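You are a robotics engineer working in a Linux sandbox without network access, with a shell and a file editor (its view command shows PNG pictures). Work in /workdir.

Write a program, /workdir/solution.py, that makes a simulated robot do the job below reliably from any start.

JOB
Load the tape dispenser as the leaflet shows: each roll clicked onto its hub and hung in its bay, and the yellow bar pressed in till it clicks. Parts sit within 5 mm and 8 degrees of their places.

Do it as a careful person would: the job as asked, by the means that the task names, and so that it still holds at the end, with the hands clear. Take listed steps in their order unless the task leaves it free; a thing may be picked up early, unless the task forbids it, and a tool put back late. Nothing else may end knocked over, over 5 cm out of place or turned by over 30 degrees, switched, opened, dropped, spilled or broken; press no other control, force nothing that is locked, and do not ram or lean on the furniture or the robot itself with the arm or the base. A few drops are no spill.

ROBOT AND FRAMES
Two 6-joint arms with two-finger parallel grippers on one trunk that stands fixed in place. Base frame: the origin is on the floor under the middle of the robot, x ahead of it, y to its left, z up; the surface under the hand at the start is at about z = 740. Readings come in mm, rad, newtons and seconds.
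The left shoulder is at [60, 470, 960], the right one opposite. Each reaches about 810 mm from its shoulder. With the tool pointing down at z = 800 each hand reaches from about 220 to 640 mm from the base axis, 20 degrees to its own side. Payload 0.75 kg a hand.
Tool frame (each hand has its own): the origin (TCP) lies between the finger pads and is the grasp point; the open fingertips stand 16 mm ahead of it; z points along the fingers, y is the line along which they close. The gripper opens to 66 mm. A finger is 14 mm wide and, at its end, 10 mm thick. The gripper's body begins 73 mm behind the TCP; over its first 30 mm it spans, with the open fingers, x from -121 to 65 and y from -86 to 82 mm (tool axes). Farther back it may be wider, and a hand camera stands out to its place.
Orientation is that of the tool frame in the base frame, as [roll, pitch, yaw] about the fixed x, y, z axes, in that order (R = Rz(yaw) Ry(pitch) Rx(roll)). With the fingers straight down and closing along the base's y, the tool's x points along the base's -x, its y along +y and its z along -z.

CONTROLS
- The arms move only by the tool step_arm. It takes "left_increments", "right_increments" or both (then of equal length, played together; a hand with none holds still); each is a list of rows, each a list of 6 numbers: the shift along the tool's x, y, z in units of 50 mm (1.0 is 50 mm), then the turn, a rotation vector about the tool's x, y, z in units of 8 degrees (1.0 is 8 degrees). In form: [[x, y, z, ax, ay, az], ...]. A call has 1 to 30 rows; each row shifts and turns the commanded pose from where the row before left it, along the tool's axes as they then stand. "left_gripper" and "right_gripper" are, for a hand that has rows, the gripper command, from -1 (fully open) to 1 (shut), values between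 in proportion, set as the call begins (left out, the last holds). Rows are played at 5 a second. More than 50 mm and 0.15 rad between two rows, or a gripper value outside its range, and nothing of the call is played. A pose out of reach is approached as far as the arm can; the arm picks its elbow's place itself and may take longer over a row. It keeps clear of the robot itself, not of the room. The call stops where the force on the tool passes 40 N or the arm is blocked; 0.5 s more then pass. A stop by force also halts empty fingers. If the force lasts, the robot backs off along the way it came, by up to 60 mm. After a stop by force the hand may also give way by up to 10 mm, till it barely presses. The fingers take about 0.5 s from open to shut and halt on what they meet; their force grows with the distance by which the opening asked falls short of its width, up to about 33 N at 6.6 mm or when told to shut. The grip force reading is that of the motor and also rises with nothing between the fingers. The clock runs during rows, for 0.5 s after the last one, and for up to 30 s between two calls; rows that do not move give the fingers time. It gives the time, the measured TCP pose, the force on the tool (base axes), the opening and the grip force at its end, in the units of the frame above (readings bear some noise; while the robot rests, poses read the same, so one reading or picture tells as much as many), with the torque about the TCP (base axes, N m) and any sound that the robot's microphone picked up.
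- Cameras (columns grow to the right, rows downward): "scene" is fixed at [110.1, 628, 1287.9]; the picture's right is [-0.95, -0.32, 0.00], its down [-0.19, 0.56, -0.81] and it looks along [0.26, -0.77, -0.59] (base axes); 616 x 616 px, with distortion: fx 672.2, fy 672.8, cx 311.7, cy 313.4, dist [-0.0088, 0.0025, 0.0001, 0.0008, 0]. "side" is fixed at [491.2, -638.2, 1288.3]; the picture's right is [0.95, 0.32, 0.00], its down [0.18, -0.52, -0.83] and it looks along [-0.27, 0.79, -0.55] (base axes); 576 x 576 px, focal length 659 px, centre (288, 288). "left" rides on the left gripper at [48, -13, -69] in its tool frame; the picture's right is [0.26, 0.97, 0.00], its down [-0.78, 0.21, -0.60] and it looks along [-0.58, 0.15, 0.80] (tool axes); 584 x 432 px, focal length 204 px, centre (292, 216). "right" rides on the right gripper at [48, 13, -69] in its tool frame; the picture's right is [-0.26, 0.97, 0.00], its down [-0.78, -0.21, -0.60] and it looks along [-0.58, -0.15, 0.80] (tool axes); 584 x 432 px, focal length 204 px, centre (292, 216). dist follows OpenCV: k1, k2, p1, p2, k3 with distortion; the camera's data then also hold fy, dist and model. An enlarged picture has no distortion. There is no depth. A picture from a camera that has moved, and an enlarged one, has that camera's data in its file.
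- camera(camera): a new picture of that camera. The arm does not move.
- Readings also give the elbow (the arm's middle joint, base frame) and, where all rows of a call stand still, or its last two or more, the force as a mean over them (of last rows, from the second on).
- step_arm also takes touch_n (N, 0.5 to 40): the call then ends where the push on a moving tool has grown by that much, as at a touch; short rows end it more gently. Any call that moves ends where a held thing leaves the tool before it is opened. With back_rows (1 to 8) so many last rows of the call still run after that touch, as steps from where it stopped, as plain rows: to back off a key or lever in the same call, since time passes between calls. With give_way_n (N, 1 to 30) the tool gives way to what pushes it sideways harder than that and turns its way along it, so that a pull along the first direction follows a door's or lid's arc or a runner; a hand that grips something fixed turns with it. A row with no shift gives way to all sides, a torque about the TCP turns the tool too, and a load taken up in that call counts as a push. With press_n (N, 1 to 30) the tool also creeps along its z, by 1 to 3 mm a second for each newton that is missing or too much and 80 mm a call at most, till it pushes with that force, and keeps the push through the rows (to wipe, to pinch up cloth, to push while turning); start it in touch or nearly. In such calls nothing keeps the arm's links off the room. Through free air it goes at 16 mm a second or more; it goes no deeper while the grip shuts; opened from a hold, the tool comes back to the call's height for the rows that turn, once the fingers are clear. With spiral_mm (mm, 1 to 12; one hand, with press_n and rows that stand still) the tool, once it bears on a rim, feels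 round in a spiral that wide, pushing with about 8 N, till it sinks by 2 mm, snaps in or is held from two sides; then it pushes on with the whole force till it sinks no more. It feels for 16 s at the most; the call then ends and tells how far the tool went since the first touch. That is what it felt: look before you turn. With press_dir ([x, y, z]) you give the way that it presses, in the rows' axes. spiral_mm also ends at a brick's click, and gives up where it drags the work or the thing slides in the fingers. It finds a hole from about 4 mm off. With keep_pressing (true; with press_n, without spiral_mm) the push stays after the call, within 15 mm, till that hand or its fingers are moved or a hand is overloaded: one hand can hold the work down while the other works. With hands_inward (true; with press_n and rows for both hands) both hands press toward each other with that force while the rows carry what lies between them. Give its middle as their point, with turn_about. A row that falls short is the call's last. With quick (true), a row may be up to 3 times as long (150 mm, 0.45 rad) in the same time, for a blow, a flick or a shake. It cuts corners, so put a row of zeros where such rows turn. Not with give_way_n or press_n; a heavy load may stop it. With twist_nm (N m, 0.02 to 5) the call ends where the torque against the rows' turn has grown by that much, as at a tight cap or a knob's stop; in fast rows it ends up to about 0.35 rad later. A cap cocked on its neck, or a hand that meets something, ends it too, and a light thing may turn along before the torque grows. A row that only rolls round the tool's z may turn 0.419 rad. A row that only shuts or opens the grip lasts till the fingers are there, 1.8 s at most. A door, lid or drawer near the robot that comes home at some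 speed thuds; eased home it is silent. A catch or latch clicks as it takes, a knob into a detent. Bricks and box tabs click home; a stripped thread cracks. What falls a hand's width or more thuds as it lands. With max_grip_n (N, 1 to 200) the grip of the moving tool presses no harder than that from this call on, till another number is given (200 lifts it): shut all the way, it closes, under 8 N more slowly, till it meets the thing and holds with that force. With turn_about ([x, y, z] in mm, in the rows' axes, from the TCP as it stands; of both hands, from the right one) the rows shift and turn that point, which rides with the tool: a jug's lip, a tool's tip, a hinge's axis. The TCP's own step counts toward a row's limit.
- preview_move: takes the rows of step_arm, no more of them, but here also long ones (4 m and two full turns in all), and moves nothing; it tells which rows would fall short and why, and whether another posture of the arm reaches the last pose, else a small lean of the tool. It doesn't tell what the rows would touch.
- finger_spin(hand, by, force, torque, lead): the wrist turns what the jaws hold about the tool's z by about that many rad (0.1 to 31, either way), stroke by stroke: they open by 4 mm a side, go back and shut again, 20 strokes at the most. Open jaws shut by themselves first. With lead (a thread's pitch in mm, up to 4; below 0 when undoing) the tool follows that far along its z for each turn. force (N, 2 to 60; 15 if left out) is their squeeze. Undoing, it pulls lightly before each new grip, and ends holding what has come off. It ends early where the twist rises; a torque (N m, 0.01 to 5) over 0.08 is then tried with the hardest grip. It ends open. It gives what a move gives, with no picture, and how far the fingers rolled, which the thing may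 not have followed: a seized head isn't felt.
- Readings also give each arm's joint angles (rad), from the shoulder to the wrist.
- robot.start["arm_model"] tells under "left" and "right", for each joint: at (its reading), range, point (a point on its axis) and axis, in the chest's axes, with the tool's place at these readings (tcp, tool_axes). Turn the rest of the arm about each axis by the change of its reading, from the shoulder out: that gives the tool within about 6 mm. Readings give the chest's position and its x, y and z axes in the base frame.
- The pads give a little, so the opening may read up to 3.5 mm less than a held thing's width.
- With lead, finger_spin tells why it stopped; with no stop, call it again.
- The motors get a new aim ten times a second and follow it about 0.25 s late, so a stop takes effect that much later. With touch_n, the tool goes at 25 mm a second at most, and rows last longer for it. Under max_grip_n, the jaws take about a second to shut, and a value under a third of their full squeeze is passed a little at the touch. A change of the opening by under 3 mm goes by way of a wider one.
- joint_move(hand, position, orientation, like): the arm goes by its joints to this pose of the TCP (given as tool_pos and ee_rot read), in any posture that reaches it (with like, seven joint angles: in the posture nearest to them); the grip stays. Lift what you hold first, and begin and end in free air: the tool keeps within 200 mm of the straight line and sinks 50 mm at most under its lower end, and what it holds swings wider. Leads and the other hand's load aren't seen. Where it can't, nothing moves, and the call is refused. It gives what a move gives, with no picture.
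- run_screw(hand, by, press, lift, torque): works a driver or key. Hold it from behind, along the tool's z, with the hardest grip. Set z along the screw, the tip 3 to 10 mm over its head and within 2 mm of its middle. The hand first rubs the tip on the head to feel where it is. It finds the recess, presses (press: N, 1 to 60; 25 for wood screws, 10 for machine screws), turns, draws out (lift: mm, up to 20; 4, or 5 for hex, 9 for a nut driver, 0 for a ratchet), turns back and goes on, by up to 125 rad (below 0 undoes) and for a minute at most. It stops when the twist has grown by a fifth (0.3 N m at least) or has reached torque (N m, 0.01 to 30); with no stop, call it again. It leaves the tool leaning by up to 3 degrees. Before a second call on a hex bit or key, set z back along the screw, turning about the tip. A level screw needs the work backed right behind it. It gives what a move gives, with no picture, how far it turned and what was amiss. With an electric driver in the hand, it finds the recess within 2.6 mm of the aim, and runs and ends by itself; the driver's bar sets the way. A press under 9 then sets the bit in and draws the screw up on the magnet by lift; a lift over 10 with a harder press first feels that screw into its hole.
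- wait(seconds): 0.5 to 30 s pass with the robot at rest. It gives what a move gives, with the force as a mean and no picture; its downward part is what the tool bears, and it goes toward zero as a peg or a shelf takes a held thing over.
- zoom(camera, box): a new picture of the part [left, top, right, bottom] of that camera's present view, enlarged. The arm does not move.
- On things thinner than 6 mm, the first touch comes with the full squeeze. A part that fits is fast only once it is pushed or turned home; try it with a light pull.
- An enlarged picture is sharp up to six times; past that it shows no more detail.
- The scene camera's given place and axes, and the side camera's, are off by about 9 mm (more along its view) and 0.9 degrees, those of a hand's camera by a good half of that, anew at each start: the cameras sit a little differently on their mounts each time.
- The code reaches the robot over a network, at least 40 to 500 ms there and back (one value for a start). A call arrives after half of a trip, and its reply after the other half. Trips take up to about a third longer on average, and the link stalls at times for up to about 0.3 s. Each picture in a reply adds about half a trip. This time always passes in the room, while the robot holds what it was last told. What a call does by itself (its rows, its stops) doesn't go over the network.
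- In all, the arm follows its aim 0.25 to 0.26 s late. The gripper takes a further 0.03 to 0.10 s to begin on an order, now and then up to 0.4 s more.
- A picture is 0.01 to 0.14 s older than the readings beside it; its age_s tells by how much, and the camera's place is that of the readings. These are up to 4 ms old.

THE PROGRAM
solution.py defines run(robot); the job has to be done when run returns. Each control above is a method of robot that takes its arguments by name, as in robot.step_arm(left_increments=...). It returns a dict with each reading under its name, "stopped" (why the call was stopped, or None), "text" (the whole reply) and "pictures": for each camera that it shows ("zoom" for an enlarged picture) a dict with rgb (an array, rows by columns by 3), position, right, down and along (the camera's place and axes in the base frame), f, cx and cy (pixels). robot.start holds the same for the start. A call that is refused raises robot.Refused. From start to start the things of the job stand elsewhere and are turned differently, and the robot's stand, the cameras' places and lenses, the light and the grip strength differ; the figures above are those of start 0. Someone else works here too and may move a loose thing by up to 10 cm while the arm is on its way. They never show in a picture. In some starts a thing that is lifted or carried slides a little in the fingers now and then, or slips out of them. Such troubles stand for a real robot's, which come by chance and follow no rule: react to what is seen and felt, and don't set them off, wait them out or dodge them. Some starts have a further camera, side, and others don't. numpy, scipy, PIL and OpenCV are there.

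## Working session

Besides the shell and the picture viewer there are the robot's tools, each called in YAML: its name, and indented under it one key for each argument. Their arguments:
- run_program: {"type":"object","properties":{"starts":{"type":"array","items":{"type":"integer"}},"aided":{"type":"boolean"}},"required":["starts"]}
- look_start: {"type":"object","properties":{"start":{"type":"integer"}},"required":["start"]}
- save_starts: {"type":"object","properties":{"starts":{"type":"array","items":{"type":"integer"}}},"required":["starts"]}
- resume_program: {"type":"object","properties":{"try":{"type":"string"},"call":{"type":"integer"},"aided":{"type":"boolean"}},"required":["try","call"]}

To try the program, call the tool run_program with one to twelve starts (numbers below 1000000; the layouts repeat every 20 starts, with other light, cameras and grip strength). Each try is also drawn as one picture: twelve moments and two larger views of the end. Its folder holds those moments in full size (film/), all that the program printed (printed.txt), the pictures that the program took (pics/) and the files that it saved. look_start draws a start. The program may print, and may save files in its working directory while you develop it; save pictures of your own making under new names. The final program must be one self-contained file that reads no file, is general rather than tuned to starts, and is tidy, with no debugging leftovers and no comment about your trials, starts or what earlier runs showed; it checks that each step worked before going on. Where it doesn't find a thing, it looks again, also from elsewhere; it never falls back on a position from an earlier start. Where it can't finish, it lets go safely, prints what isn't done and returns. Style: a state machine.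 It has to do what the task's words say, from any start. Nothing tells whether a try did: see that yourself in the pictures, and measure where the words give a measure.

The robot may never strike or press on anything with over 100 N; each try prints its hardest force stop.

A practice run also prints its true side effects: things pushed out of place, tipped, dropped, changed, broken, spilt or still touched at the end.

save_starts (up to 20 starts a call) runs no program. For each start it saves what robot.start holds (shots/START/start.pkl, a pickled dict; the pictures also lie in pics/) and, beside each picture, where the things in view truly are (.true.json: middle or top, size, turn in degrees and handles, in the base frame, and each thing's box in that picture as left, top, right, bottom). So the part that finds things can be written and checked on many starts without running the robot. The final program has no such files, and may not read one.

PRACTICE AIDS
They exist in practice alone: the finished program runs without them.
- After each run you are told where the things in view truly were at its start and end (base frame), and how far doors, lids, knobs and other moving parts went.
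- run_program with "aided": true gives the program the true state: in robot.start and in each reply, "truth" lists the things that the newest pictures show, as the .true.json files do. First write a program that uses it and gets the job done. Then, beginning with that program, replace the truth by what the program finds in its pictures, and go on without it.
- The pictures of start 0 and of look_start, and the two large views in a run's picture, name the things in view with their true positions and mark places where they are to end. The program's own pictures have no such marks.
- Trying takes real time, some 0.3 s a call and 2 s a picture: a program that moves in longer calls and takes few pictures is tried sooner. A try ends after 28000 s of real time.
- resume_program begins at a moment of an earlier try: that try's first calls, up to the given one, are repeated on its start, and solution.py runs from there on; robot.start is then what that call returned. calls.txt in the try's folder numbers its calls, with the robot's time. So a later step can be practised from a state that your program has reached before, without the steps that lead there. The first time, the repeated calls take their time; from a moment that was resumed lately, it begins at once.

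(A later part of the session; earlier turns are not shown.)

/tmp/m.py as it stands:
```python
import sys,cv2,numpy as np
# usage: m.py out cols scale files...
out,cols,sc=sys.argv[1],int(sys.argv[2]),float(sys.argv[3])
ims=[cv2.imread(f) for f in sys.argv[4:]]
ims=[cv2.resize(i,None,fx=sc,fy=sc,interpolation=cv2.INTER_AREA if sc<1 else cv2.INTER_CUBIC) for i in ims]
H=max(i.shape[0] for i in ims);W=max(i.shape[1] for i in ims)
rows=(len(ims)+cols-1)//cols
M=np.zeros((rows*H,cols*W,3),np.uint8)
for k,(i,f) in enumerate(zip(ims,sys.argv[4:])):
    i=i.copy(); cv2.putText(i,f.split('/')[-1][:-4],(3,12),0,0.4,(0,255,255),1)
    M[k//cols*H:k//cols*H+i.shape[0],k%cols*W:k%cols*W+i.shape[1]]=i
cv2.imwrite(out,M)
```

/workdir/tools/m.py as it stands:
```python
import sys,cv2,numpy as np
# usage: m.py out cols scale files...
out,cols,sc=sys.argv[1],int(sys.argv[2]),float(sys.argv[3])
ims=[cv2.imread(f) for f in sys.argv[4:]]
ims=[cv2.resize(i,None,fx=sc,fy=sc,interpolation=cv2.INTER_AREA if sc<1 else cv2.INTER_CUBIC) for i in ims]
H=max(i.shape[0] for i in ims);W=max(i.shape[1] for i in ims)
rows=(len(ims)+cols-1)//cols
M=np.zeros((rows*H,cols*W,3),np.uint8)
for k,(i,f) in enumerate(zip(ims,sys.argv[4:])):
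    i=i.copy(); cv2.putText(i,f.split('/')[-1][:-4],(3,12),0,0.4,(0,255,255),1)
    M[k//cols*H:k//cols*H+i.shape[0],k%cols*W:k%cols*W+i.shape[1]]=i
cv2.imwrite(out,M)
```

```bash
cd /workdir && grep -v '^[0-9]*   is ' runs/016_start0/log.txt | head -175 | cut -c1-150; ls runs/016_start0/ov
```

```text
117 STATE hand_over
118   track l white reel True e0.80 c0.50 sh0.51 su0 [-0.2  0.1  0.2  0.1  0.2 -0. ] sd [0.1 0.1 0.1 0.2 0.2 0.5]
120    travel l 2 calls [-0.78, 0.6, 1.03, -0.0, 1.46, 0.17] miss [-7.6 -3.6  2.6  1.1 -1.5 -2.6] tool [432.6  90.7 959. ]
121   track l white reel True e0.81 c0.50 sh0.50 su1 [ 0.2  0.   0.1  0.1 -0.2 -0. ] sd [0.1 0.1 0.1 0.2 0.2 0.5]
122    grip r 43.0 -> 43.2
124    travel r 2 calls [0.99, 0.48, 2.09, 0.03, -0.96, -1.64] miss [-0.4  0.4 -1.3  4.6  6.7 -1.2] tool [363.3  -9.6 934.3]
125   track r white reel True e0.68 c0.50 sh0.95 su6 [ 4.5 -0.1  0.8 -1.2  0.9 -0.5] sd [0.2 0.3 0.  0.1 0.1 2.4]
126     step r [ 8.9 11.1  1.2] miss [-1.5 -1.2 -2.8 -0.4 -0.4  0.3] F [-3.4 -4.6  1.6] 43.2
127     step r [10.4 12.3  4. ] miss [ 0.3 -0.4 -1.9 -0.3  0.  -0.1] F [-4.1 -5.3  2.4] 43.2
128     step r [ 8.5 11.5  3.1] miss [-0.9 -0.1  0.6 -0.  -0.2  0.1] F [-5.1 -4.8  1.6] 43.2
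129   track r white reel True e0.68 c0.50 sh0.91 su3 [-0.6 -0.5 -0.3  0.4  0.  -0.3] sd [0.1 0.1 0.1 0.1 0.1 1.9]
130     step r [ 7.3 10.8 -0.5] miss [ 0.  -0.5  0.2 -0.1  0.1  0.1] F [-3.8 -6.5  2.3] 43.2
131     step r [ 7.3 11.3 -0.6] miss [ 1.  -0.4 -0.7  0.1  0.5 -0.2] F [-3.5 -6.8  2.3] 43.2
132    grip r 0 -> 25.6
133    grip l 23.8 -> 23.2
134     step l [-0.6  1.4 16.6] miss [-0.6 -0.3  1.5 -0.1 -0.1 -0.1] F [-0.4  0.5 -4.3] 23.2
135     step l [-0.1  1.7 15.1] miss [-0.5 -0.2 -1.6  0.1  0.1 -0.1] F [-3.7  2.1 -3.6] 23.2
136     step l [-0.1  1.6 18.2] miss [ 0.1 -0.9 -0.2 -0.1 -0.1 -0.1] F [-1.2  1.4 -2.9] 23.2
136   cpu 16 
136 STATE hang_reel
138    travel l 2 calls [-0.24, -0.23, 1.76, -0.0, 1.62, -0.24] miss [  3.  -20.7   4.8  -0.5  -1.9   0.2] tool [ 343.7  399.7 1085.5]
139   track r white reel True e0.64 c0.50 sh0.94 su0 [ 0.2 -1.   1.1  0.1  0.7 -0. ] sd [0.1 0.1 0.1 0.1 0.1 2.3]
142    travel r 3 calls [1.18, 0.74, 0.85, -0.42, 1.32, 1.19] miss [-1.6  2.4  5.1  2.3 -7.2 -0.6] tool [363.3  44.2 955. ]
143   track r dispenser True e0.71 c0.74 sh0.40 su2 [-0.6  0.5 -1.7  0.1  0.5 -0.1] sd [0.1 0.2 0.2 0.1 0.1 0.1]
143   track r white reel True e0.67 c0.50 sh0.94 su12 [-0.4 -0.1  0.6 -0.2  0.8 -0. ] sd [0.1 0.1 0.1 0.1 0.1 2.4]
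144     step r [ -0.3  -0.5 -10.5] miss [-0.6 -0.  -5.1 -0.4  0.4  0. ] F [ 4.7 11.5  1.2] 25.6
145     step r [ 0.3 -0.5 -5.4] miss [-0.1 -0.6 -5.5 -0.5  0.2 -0.3] F [ 6.1 14.2 -0.8] 25.6
146   track r dispenser True e0.73 c0.66 sh0.41 su1 [-0.4  0.4  0.2 -0.   0.1 -0. ] sd [0.1 0.2 0.1 0.1 0.1 0.1]
146   track r white reel True e0.63 c0.50 sh0.94 su0 [ 0.   0.1 -0.   0.1  0.  -0. ] sd [0.1 0.1 0.1 0.1 0.1 2.3]
147     step r [0.4 0.7 1.7] miss [-1.  -0.9 -1.3 -0.1  0.2 -0.1] F [ 1.7  4.8 -2. ] 25.6
148     step r [ 1.   0.9 -3.7] miss [-0.   1.1 -0.4  0.1 -0.   0.2] F [0.1 0.5 2.3] 25.6
149     step r [ 0.  -1.1 -4.2] miss [ 0.   0.6  1.  -0.1 -0.2  0.3] F [2.9 6.7 0.9] 25.6
150     step r [-0.  -0.6 -5.5] miss [-1.1 -0.8 -3.4 -0.7  0.2  0.3] F [-3.8 -9.6 -0.6] 25.6
151     step r [ 1.1  0.8 -1.1] miss [-0.8  0.6 -2.4  0.   0.1  0.2] F [3.8 9.7 0.3] 25.6
152     step r [ 0.8 -0.6 -2.2] miss [-0.5  0.9 -0.1  0.3  0.   0.2] F [2.6 6.9 1.1] 25.6
153     step r [ 0.5 -0.9 -4.4] miss [-0.1  0.6  0.4  0.3 -0.1  0.3] F [0.8 2.1 2.1] 25.6
154     step r [ 0.1 -0.6 -5. ] miss [ 0.1  0.9  0.9  0.3 -0.2  0.3] F [0.6 1.8 1.8] 25.6
155     step r [-0.1 -0.9 -5.5] miss [ 0.   1.   1.   0.2 -0.2  0.3] F [0.8 2.2 1.7] 25.6
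156     step r [-0.  -1.  -5.5] miss [-0.   1.   0.9  0.3 -0.1  0.4] F [1.5 1.6 1.7] 25.6
157     step r [ 0.  -1.  -5.5] miss [-0.4  0.6  0.4  0.3 -0.1  0.3] F [0.8 2.2 1.8] 25.6
158     step r [ 0.4 -0.6 -4.9] miss [-0.2  1.1  1.5  0.2 -0.1  0.5] F [-1.8 -2.   2.1] 25.6
159     step r [ 0.2 -1.1 -6. ] miss [-0.4 -0.1 -1.7 -0.2  0.1  0.2] F [-0.8 -3.7  0.7] 25.6
160     step r [ 0.4  0.1 -2.8] miss [-0.3  1.   0.9  0.1  0.1  0.2] F [0.  0.4 1. ] 25.6
161     step r [ 0.3 -1.  -5.4] miss [-0.6  1.3  1.4  0.2  0.2  0.2] F [0.5 1.3 2.1] 25.6
162     step r [ 0.6 -1.3 -5.9] miss [-0.1  0.8  1.7  0.1  0.1  0.2] F [0.1 1.8 2. ] 25.6
163     step r [ 0.1 -0.8 -6.3] miss [-0.   1.1  0.1  0.1  0.   0.3] F [1.8 2.5 1.7] 25.6
164    grip r 38.6 -> 38.5
165     step r [ 0.   0.  19.5] miss [-0.9  0.3  0.9 -0.   0.3  0.1] F [-0.3 -1.9 -4.3] 38.5
166     step r [ 0.9 -0.3 18.7] miss [-0.8  0.4 -0.5 -0.   0.3  0. ] F [ 0.  -1.5 -4.1] 38.5
167     step r [ 0.8 -0.4 20.1] miss [-1.  -0.2 -0.4 -0.1  0.3  0. ] F [-0.3 -0.5 -3.3] 38.5
168     step r [ 1.   0.2 20. ] miss [-0.7  0.2 -0.6 -0.   0.4 -0.1] F [ 0.6  0.  -3.5] 38.5
169     step r [ 0.7 -0.2 20.1] miss [-0.6 -0.   0.1  0.5 -0.1  0.1] F [-0.8 -0.4 -3.5] 38.5
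170   track r dispenser True e0.77 c0.61 sh0.37 su1 [ 0.3 -0.3 -0.6 -0.1 -0.   0. ] sd [0.1 0.2 0.2 0.1 0.1 0.1]
170   track r white reel True e0.77 c0.44 sh0.82 su1 [-1.9 -0.5  1.  -0.1 -0.1 -0. ] sd [0.3 0.1 0.1 0.1 0.1 6.4]
170   cpu 7 
170 STATE review
170   cpu 0 
170 STATE pick_roll
171    grip r 31.0 -> 31.4
173    travel r 2 calls [0.75, 0.37, 1.78, 0.03, 0.98, 0.01] miss [-1.7 -4.1 -6.8 -7.2 -1.3  1.1] tool [ 361.9 -183.5  855.4]
174   track r kraft roll True e0.82 c0.39 sh0.92 su5 [ 3.8 -1.  -2.8  0.  -0.3 -0. ] sd [0.  0.  0.1 0.1 0.1 0.5]
175     step r [ -0.2  -0.6 -16.4] miss [ 1.   0.8  2.4  0.1 -0.3  0.1] F [0.9 1.  2. ] 31.4
176     step r [ -1.2  -1.4 -18.8] miss [ 0.3  0.7  0.2  0.2 -0.4  0.1] F [0.2 0.9 2.2] 31.4
177     step r [ -0.5  -1.3 -16.6] miss [ 0.6  0.9  0.9  0.  -0.3  0.2] F [0.6 2.2 2.7] 31.4
178   track r kraft roll True e0.79 c0.40 sh0.78 su1 [ 0.2  0.3 -0.7 -0.  -0.1  0. ] sd [0.  0.  0.1 0.1 0.1 0.3]
179     step r [ -0.3  -0.3 -13.6] miss [ 0.   0.2 -0.2 -0.  -0.1  0.1] F [0.7 1.6 2.3] 31.4
180     step r [ -0.3  -0.5 -13.4] miss [ 0.3 -0.5 -0.6 -0.  -0.1  0.2] F [0.  0.7 2.2] 31.4
181    grip r 0 -> 12.8
182     step r [ 0.   0.  18.5] miss [ 1.4  0.5  0.9 -0.2  0.   0.1] F [-0.7 -1.1 -4.9] 12.8
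183     step r [-1.4 -0.5 17.7] miss [-0.8 -1.4 -0.7 -0.4  0.2  0.1] F [ 0.4 -0.5 -4.7] 12.8
184     step r [ 0.8  1.4 19.2] miss [ 0.3  0.4  1.   0.1 -0.   0.1] F [-1.  -0.6 -4.4] 12.8
185     step r [-0.3 -0.4 17.5] miss [-0.  -0.5  0.5 -0.  -0.1  0.2] F [-0.1 -0.4 -5.4] 12.8
185   cpu 8 
185 STATE set_roll
186   track r kraft roll True e0.80 c0.50 sh0.68 su3 [ 0.3  4.2  0.3  0.  -0.1  0. ] sd [0.1 0.  0.1 0.1 0.1 0.3]
189    travel r 3 calls [0.61, 0.65, 1.11, 0.03, 1.37, 0.01] miss [-0.2  3.1  1.9 -3.3 -0.2 -0.8] tool [ 485.1 -169.2  903.9]
190   track r wide hub True e0.77 c0.89 sh0.51 su1 [0.6 0.9 0.5 0.2 0.  0. ] sd [0.2 0.3 0.3 0.2 0.2 1.8]
190   track r kraft roll True e0.83 c0.50 sh0.68 su1 [ 0.1 -0.  -0.  -0.1 -0.1  0. ] sd [0.1 0.  0.1 0.1 0.1 0.3]
191     step r [  0.2   0.8 -14.5] miss [-0.2 -0.1 -1.4 -0.2  0.3 -0.1] F [ 1.  -0.6  1.3] 12.8
192     step r [  0.3   0.9 -13.1] miss [-0.3 -0.4 -0.4 -0.  -0.  -0.1] F [1.7 0.7 1.8] 12.8
193   track r wide hub True e0.72 c0.87 sh0.39 su6 [-0.1 -0.5  0.2 -0.5  0.4 -0.1] sd [0.2 0.3 0.3 0.2 0.3 1.6]
193   track r kraft roll True e0.82 c0.50 sh0.68 su1 [ 0.1 -0.  -0.  -0.1 -0.1 -0. ] sd [0.1 0.  0.1 0.1 0.1 0.3]
194     step r [ 0.6  0.7 -6.9] miss [ 1.7  0.7  1.8  0.3 -0.4 -0. ] F [-6.4 -4.2  0. ] 12.8
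195     step r [-1.7 -0.7 -6.8] miss [ 0.5 -1.  -0.8 -0.  -0.3 -0.1] F [1.1 0.9 2. ] 12.7
196     step r [-0.5  1.  -3.5] miss [ 0.8 -0.  -1.4 -0.3  0.2 -0.2] F [-8.2 -6.6 -0.7] 12.7
197     step r [-0.8  0.  -2.8] miss [ 0.   0.3 -1.6  0.   0.1  0.2] F [ 7.2  5.7 -1.2] 12.8
198     step r [-0.  -0.3 -2.7] miss [ 1.4 -0.4  2.1 -0.1 -0.3 -0. ] F [3.  2.5 0.5] 12.7
199     step r [-1.4  0.4 -6.3] miss [ 0.6 -0.1 -1.3  0.  -0.1 -0.2] F [1.1 0.2 1.3] 12.7
200     step r [-0.6  0.1 -2.9] miss [ 0.6  0.  -1.   0.  -0.  -0.2] F [1.6 0.8 1.6] 12.7
201     step r [-0.6 -0.  -3.3] miss [ 0.4 -0.1 -0.2  0.  -0.  -0.1] F [0.9 0.9 2.6] 12.7
202    grip r 25.7 -> 25.7
203     step r [ 0.   0.  17.1] miss [-0.6 -0.6 -3.1 -0.3  0.3  0. ] F [-0.8 -0.5 -3.7] 25.7
204     step r [ 0.6  0.6 20.2] miss [ 0.3 -0.3 -1.3 -0.2  0.3 -0. ] F [-0.6  0.  -5. ] 25.7
205     step r [-0.3  0.3 18.4] miss [ 0.  -0.6  1.1 -0.  -0.  -0. ] F [ 0.7 -0.2 -2.9] 25.7
206     step r [-0.   0.6 16. ] miss [-0.3 -0.6 -0.1 -0.   0.  -0.1] F [-0.1 -0.5 -3.9] 25.7
207   track r kraft roll True e0.83 c0.46 sh0.74 su1 [ 0.2 -0.3 -3.7 -0.1 -0.  -0.1] sd [0.1 0.1 0.1 0.1 0.1 0.5]
207   cpu 7 
207 STATE press_roll
208    grip r 66.0 -> 65.2
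210    travel r 2 calls [0.69, 0.58, 1.24, 0.02, 1.31, 0.02] miss [ 7.4  2.1 -7.5 -5.5  3.8  4.6] tool [ 442.2 -143.7  904.6]
211   track r kraft roll True e0.83 c0.52 sh0.85 su1 [ 0.5  0.2  0.2  0.1  0.  -0. ] sd [0.  0.  0.1 0.1 0.1 0.4]
212     step r [  0.3  -0.9 -16.9] miss [ 0.  -0.2 -0.4  0.2  0.   0.2] F [1.1 1.3 2.7] 65.2
213     step r [  0.3  -0.7 -16.5] miss [ 0.3  0.  -0.5 -0.1  0.   0.2] F [1.3 1.1 2.4] 65.2
214     step r [  0.1  -0.9 -16.4] miss [-0.5  0.4  0.3  0.   0.1 -0. ] F [1.1 1.5 2.7] 65.2
215   track r kraft roll True e0.81 c0.46 sh0.77 su0 [-0.1 -0.1 -0.2 -0.   0.  -0.1] sd [0.  0.  0.  0.1 0.1 0.4]
216     step r [ 0.1 -0.3 -8.3] miss [ 0.6 -0.8 -0.3 -0.1 -0.2  0.1] F [1.1 0.7 2.5] 65.2
217     step r [-0.4  0.5 -8. ] miss [ 0.3  0.3  0.2  0.1 -0.1  0. ] F [ 1.2 -0.3  2.7] 65.2
218     step r [-0.3 -0.3 -5.2] miss [ 0.2  0.3  1.   0.2 -0.1 -0.1] F [-0.2  0.3  3.2] 65.8
219   ! step_arm None ['heard: snap']
219     press [ 443.4 -146.2  833.6] F [-0.5 -0.4  8. ]
220     press [ 443.4 -146.3  833.9] F [ 1.5  1.3 -0.3]
221     step r [ 0.   0.  17.7] miss [ 0.  -0.2  1.6  0.  -0.2 -0.2] F [-0.4 -0.2 -3.7] 65.4
222     step r [-0.   0.2 16.1] miss [-0.4 -0.1  1.   0.   0.  -0.3] F [-1.1 -1.  -3.9] 65.4
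223     step r [ 0.4  0.1 16.7] miss [ 0.2  0.2 -1.2  0.  -0.  -0.1] F [ 0.   0.  -3.9] 65.4
224     step r [-0.2 -0.2 18.9] miss [ 0.1 -0.3 -0.5 -0.   0.  -0.2] F [ 0.2  0.6 -4.1] 65.4
225   track r kraft roll True e0.83 c0.52 sh0.84 su1 [ 0.4 -0.  -0.2  0.   0.1 -0.1] sd [0.  0.  0.1 0.1 0.1 0.4]
225   cpu 7 
225 STATE lift_reel
226    grip r 30.0 -> 29.5
228    travel r 2 calls [0.69, 0.68, 1.06, 0.02, 1.39, 0.01] miss [-2.5 -3.9  9.1  0.2 -7.1 -3.6] tool [ 463.  -130.8  904.5]
229   track r kraft reel True e0.76 c0.64 sh0.96 su1 [ 0.1 -0.1  0.5 -0.   0.2 -0. ] sd [0.1 0.1 0.1 0.1 0.1 0.5]
230     step r [  0.    0.5 -14.4] miss [-0.  -1.  -2.  -0.3  0.1 -0.1] F [-1.  -1.1  2. ] 29.5
231     step r [  0.1   1.5 -12.4] miss [ 0.1 -0.1 -0.4 -0.1  0.2 -0.1] F [0.7 1.  2. ] 29.5
232     step r [ -0.    0.5 -14. ] miss [ 0.7 -0.1  0.9 -0.   0.  -0.1] F [0.9 1.3 3. ] 29.5
233   track r kraft reel True e0.77 c0.67 sh0.83 su1 [-0.1  0.1  0.   0.   0.2 -0.1] sd [0.1 0.1 0.1 0.1 0.1 0.5]
234     step r [ -0.3   0.1 -13.5] miss [-0.1 -0.4 -0.1 -0.   0.  -0.1] F [1.  1.1 1. ] 29.5
235     step r [ -0.2   0.5 -13.4] miss [-0.  -0.5 -0.2 -0.  -0.1 -0.1] F [1.3 1.2 2.8] 29.5
236    grip r 0 -> 10.6
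237     step r [ 0.   0.  17.4] miss [ 0.4 -0.4 -2.3 -0.2  0.1  0. ] F [ 0.1  0.  -5. ] 10.6
238     step r [-0.4  0.4 19.7] miss [-0.  -0.2 -1.1 -0.2  0.   0. ] F [-0.8 -0.2 -5.1] 10.6
239     step r [ 0.   0.2 18.5] miss [ 0.1 -0.4  0.5 -0.1 -0.  -0. ] F [ 0.6  0.6 -5.2] 10.6
240     step r [-0.1  0.4 16.9] miss [-0.  -0.6  0.3 -0.1 -0.   0. ] F [ 2.   1.  -4.6] 10.6
240   cpu 6 
240 STATE hand_over
241   track r kraft reel True e0.78 c0.50 sh0.60 su0 [-0.1  0.1  0.3 -0.   0.3 -0. ] sd [0.2 0.1 0.1 0.1 0.2 0.5]
243    travel r 2 calls [0.8, 0.28, 1.49, 0.02, 1.3, -0.01] miss [-1.9 -8.7  3.3 -0.9 -2.2  0.6] tool [ 368.7 -150.2  972.7]
244   track r kraft reel True e0.76 c0.50 sh0.60 su1 [ 0.2 -0.2  0.  -0.2 -0.3  0. ] sd [0.2 0.1 0.1 0.1 0.2 0.5]
245    grip l 55.0 -> 54.3
247    travel l 2 calls [-1.1, 0.54, 2.0, 0.02, -0.93, -1.49] miss [ 3.4 -3.1  1.8 -1.4  5.2  3.8] tool [318.5 -39.1 938.4]
248   track l kraft reel True e0.85 c0.50 sh0.87 su4 [ 2.3  0.3 -0.5  1.1 -0.5  0.2] sd [0.1 0.2 0.1 0.1 0.1 4.3]
249     step l [  6.2 -13.2   0.3] miss [ 0.2  0.3  1.1 -0.1 -0.   0.1] F [-3.1  6.   1.8] 54.3
250     step l [  6.  -13.5  -0.8] miss [ 0.3 -0.  -0.3 -0.3 -0.1 -0. ] F [-2.4  6.7  3. ] 54.3
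251     step l [  5.9 -13.1   0.6] miss [ 1.4  0.2  0.1  0.1 -0.1  0.2] F [-3.1  6.2  1.8] 54.3
252   track l kraft reel True e0.82 c0.50 sh0.86 su2 [ 0.  -0.2 -0.6  0.4 -0.  -0.1] sd [0.1 0.1 0.1 0.1 0.1 2.7]
253     step l [  5.  -11.8  -0.1] miss [-0.  -0.2 -0.1 -0.  -0.  -0. ] F [-2.3  6.5  2.5] 54.3
254     step l [  5.  -11.6  -0. ] miss [ 0.7 -0.4  0.2 -0.1 -0.  -0. ] F [-3.6  7.5  2.7] 54.3
255    grip l 0 -> 37.7
256    grip r 23.6 -> 23.5
257     step r [-0.8 -0.7 16.5] miss [ 0.4  0.1  2.8  0.3 -0.3  0. ] F [-0.5 -0.3 -3.3] 23.5
258     step r [-1.3 -0.8 13.8] miss [-0.3  0.3  1.   0.3 -0.3 -0.2] F [ 0.9 -0.2 -3.2] 23.5
259     step r [-0.5 -1.  15.6] miss [-0.2  1.   0.5  0.1  0.1  0.2] F [-3.4 -2.8 -4.5] 23.5
259   cpu 14 
259 STATE hang_reel
261    travel r 2 calls [0.24, -0.23, 1.76, 0.0, 1.62, 0.24] miss [ -1.3 -11.6  -0.   -0.6  -0.1  -5.5] tool [ 331.4 -403.7 1082.3]
262   track l kraft reel True e0.82 c0.50 sh0.87 su0 [ 0.4  0.8  0.4  0.  -0.1 -0.1] sd [0.1 0.1 0.1 0.1 0.1 1.3]
265    travel l 3 calls [-1.17, 0.74, 0.86, 0.48, 1.42, 1.86] miss [-0.4  4.  -1.7 -4.3 -0.4 -1.6] tool [362.  -24.6 954.3]
266   track l dispenser False e0.83 c0.44 sh0.11 su-1 [-0.1  0.1 -0.3 -0.   0.3 -0. ] sd [0.4 0.3 1.1 0.2 0.3 0.3]
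266   track l kraft reel True e0.85 c0.50 sh0.87 su1 [ 0.1  0.   0.2  0.   0.1 -0.1] sd [0.1 0.1 0.1 0.1 0.1 1.1]
266 SETBACK hang_reel the dispenser is not where it was
266   cpu 2 
266 Traceback (most recent call last):
  File "solution.py", line 1525, in run
    patch(job); job.run()
                ~~~~~~~^^
  File "solution.py", line 1142, in run
    self.state = getattr(self, self.state)()
                 ~~~~~~~~~~~~~~~~~~~~~~~~~^^
  File "solution.py", line 1443, in <lambda>
    setattr(cls, name, lambda self, *a, **k: f(old, self, *a, **k))
                                             ~^^^^^^^^^^^^^^^^^^^^
  File "solution.py", line 1512, in _
    try: return old(s)
                ~~~^^^
  File "solution.py", line 1403, in hang_reel
    self.approach(arm, gap, lambda: goal(lean), [self.dispenser, reel], (depth + 12,), UP, OVER_BAY)
118.jpg
121.jpg
125.jpg
129.jpg
139.jpg
143.jpg
146.jpg
170.jpg
174.jpg
178.jpg
186.jpg
190.jpg
193.jpg
207.jpg
211.jpg
215.jpg
225.jpg
229.jpg
233.jpg
241.jpg
244.jpg
248.jpg
252.jpg
262.jpg
266.jpg
```

View /workdir/runs/016_start0/film.png

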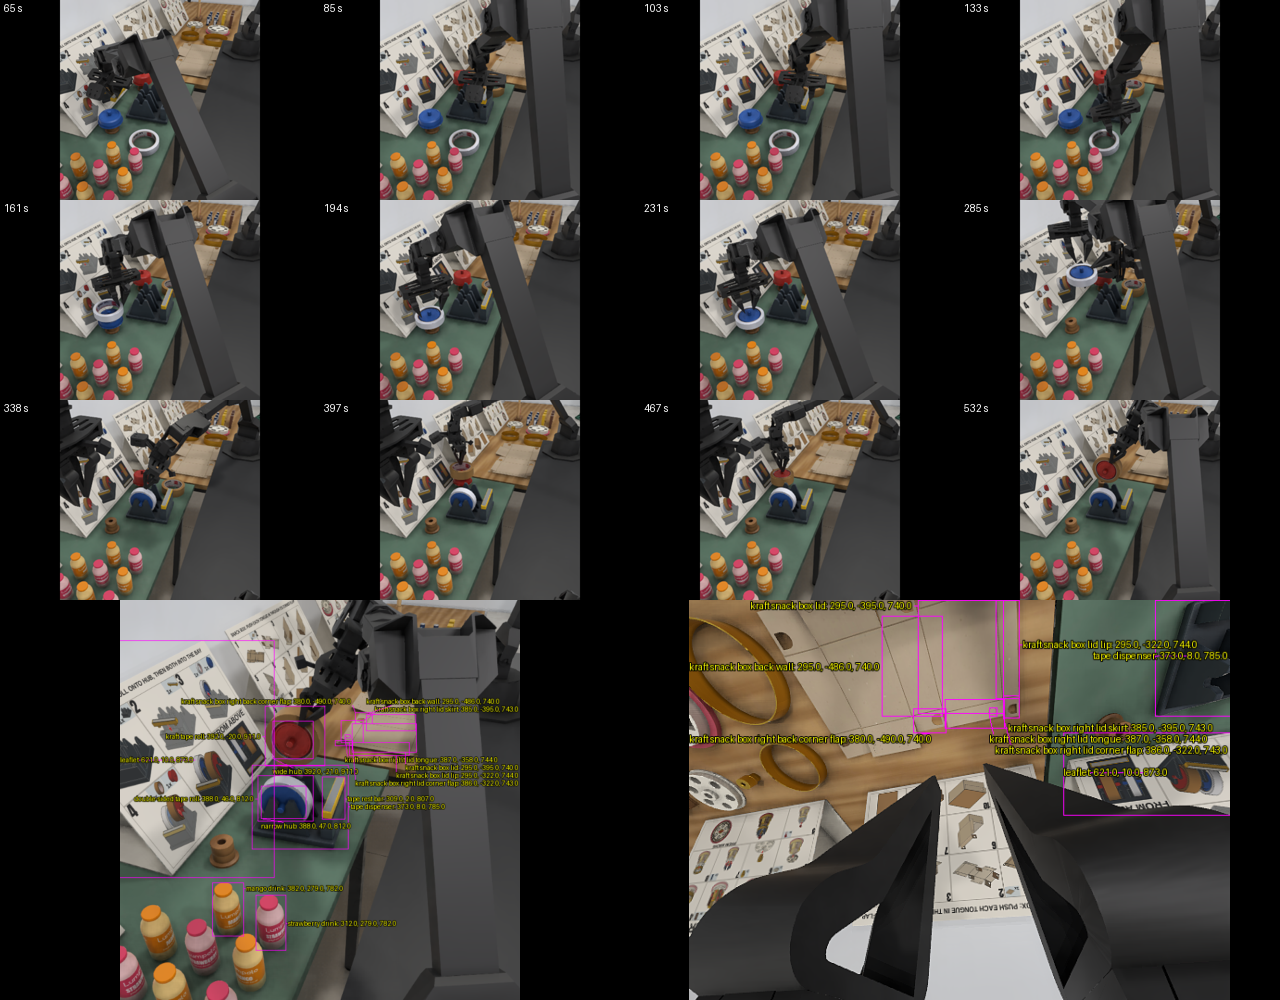

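```bash
cd /workdir && python tools/m.py /tmp/a.png 3 0.8 runs/016_start0/ov/{129,139,143,146,170,248,252,262,266}.jpg
```

```text
(no output)
```

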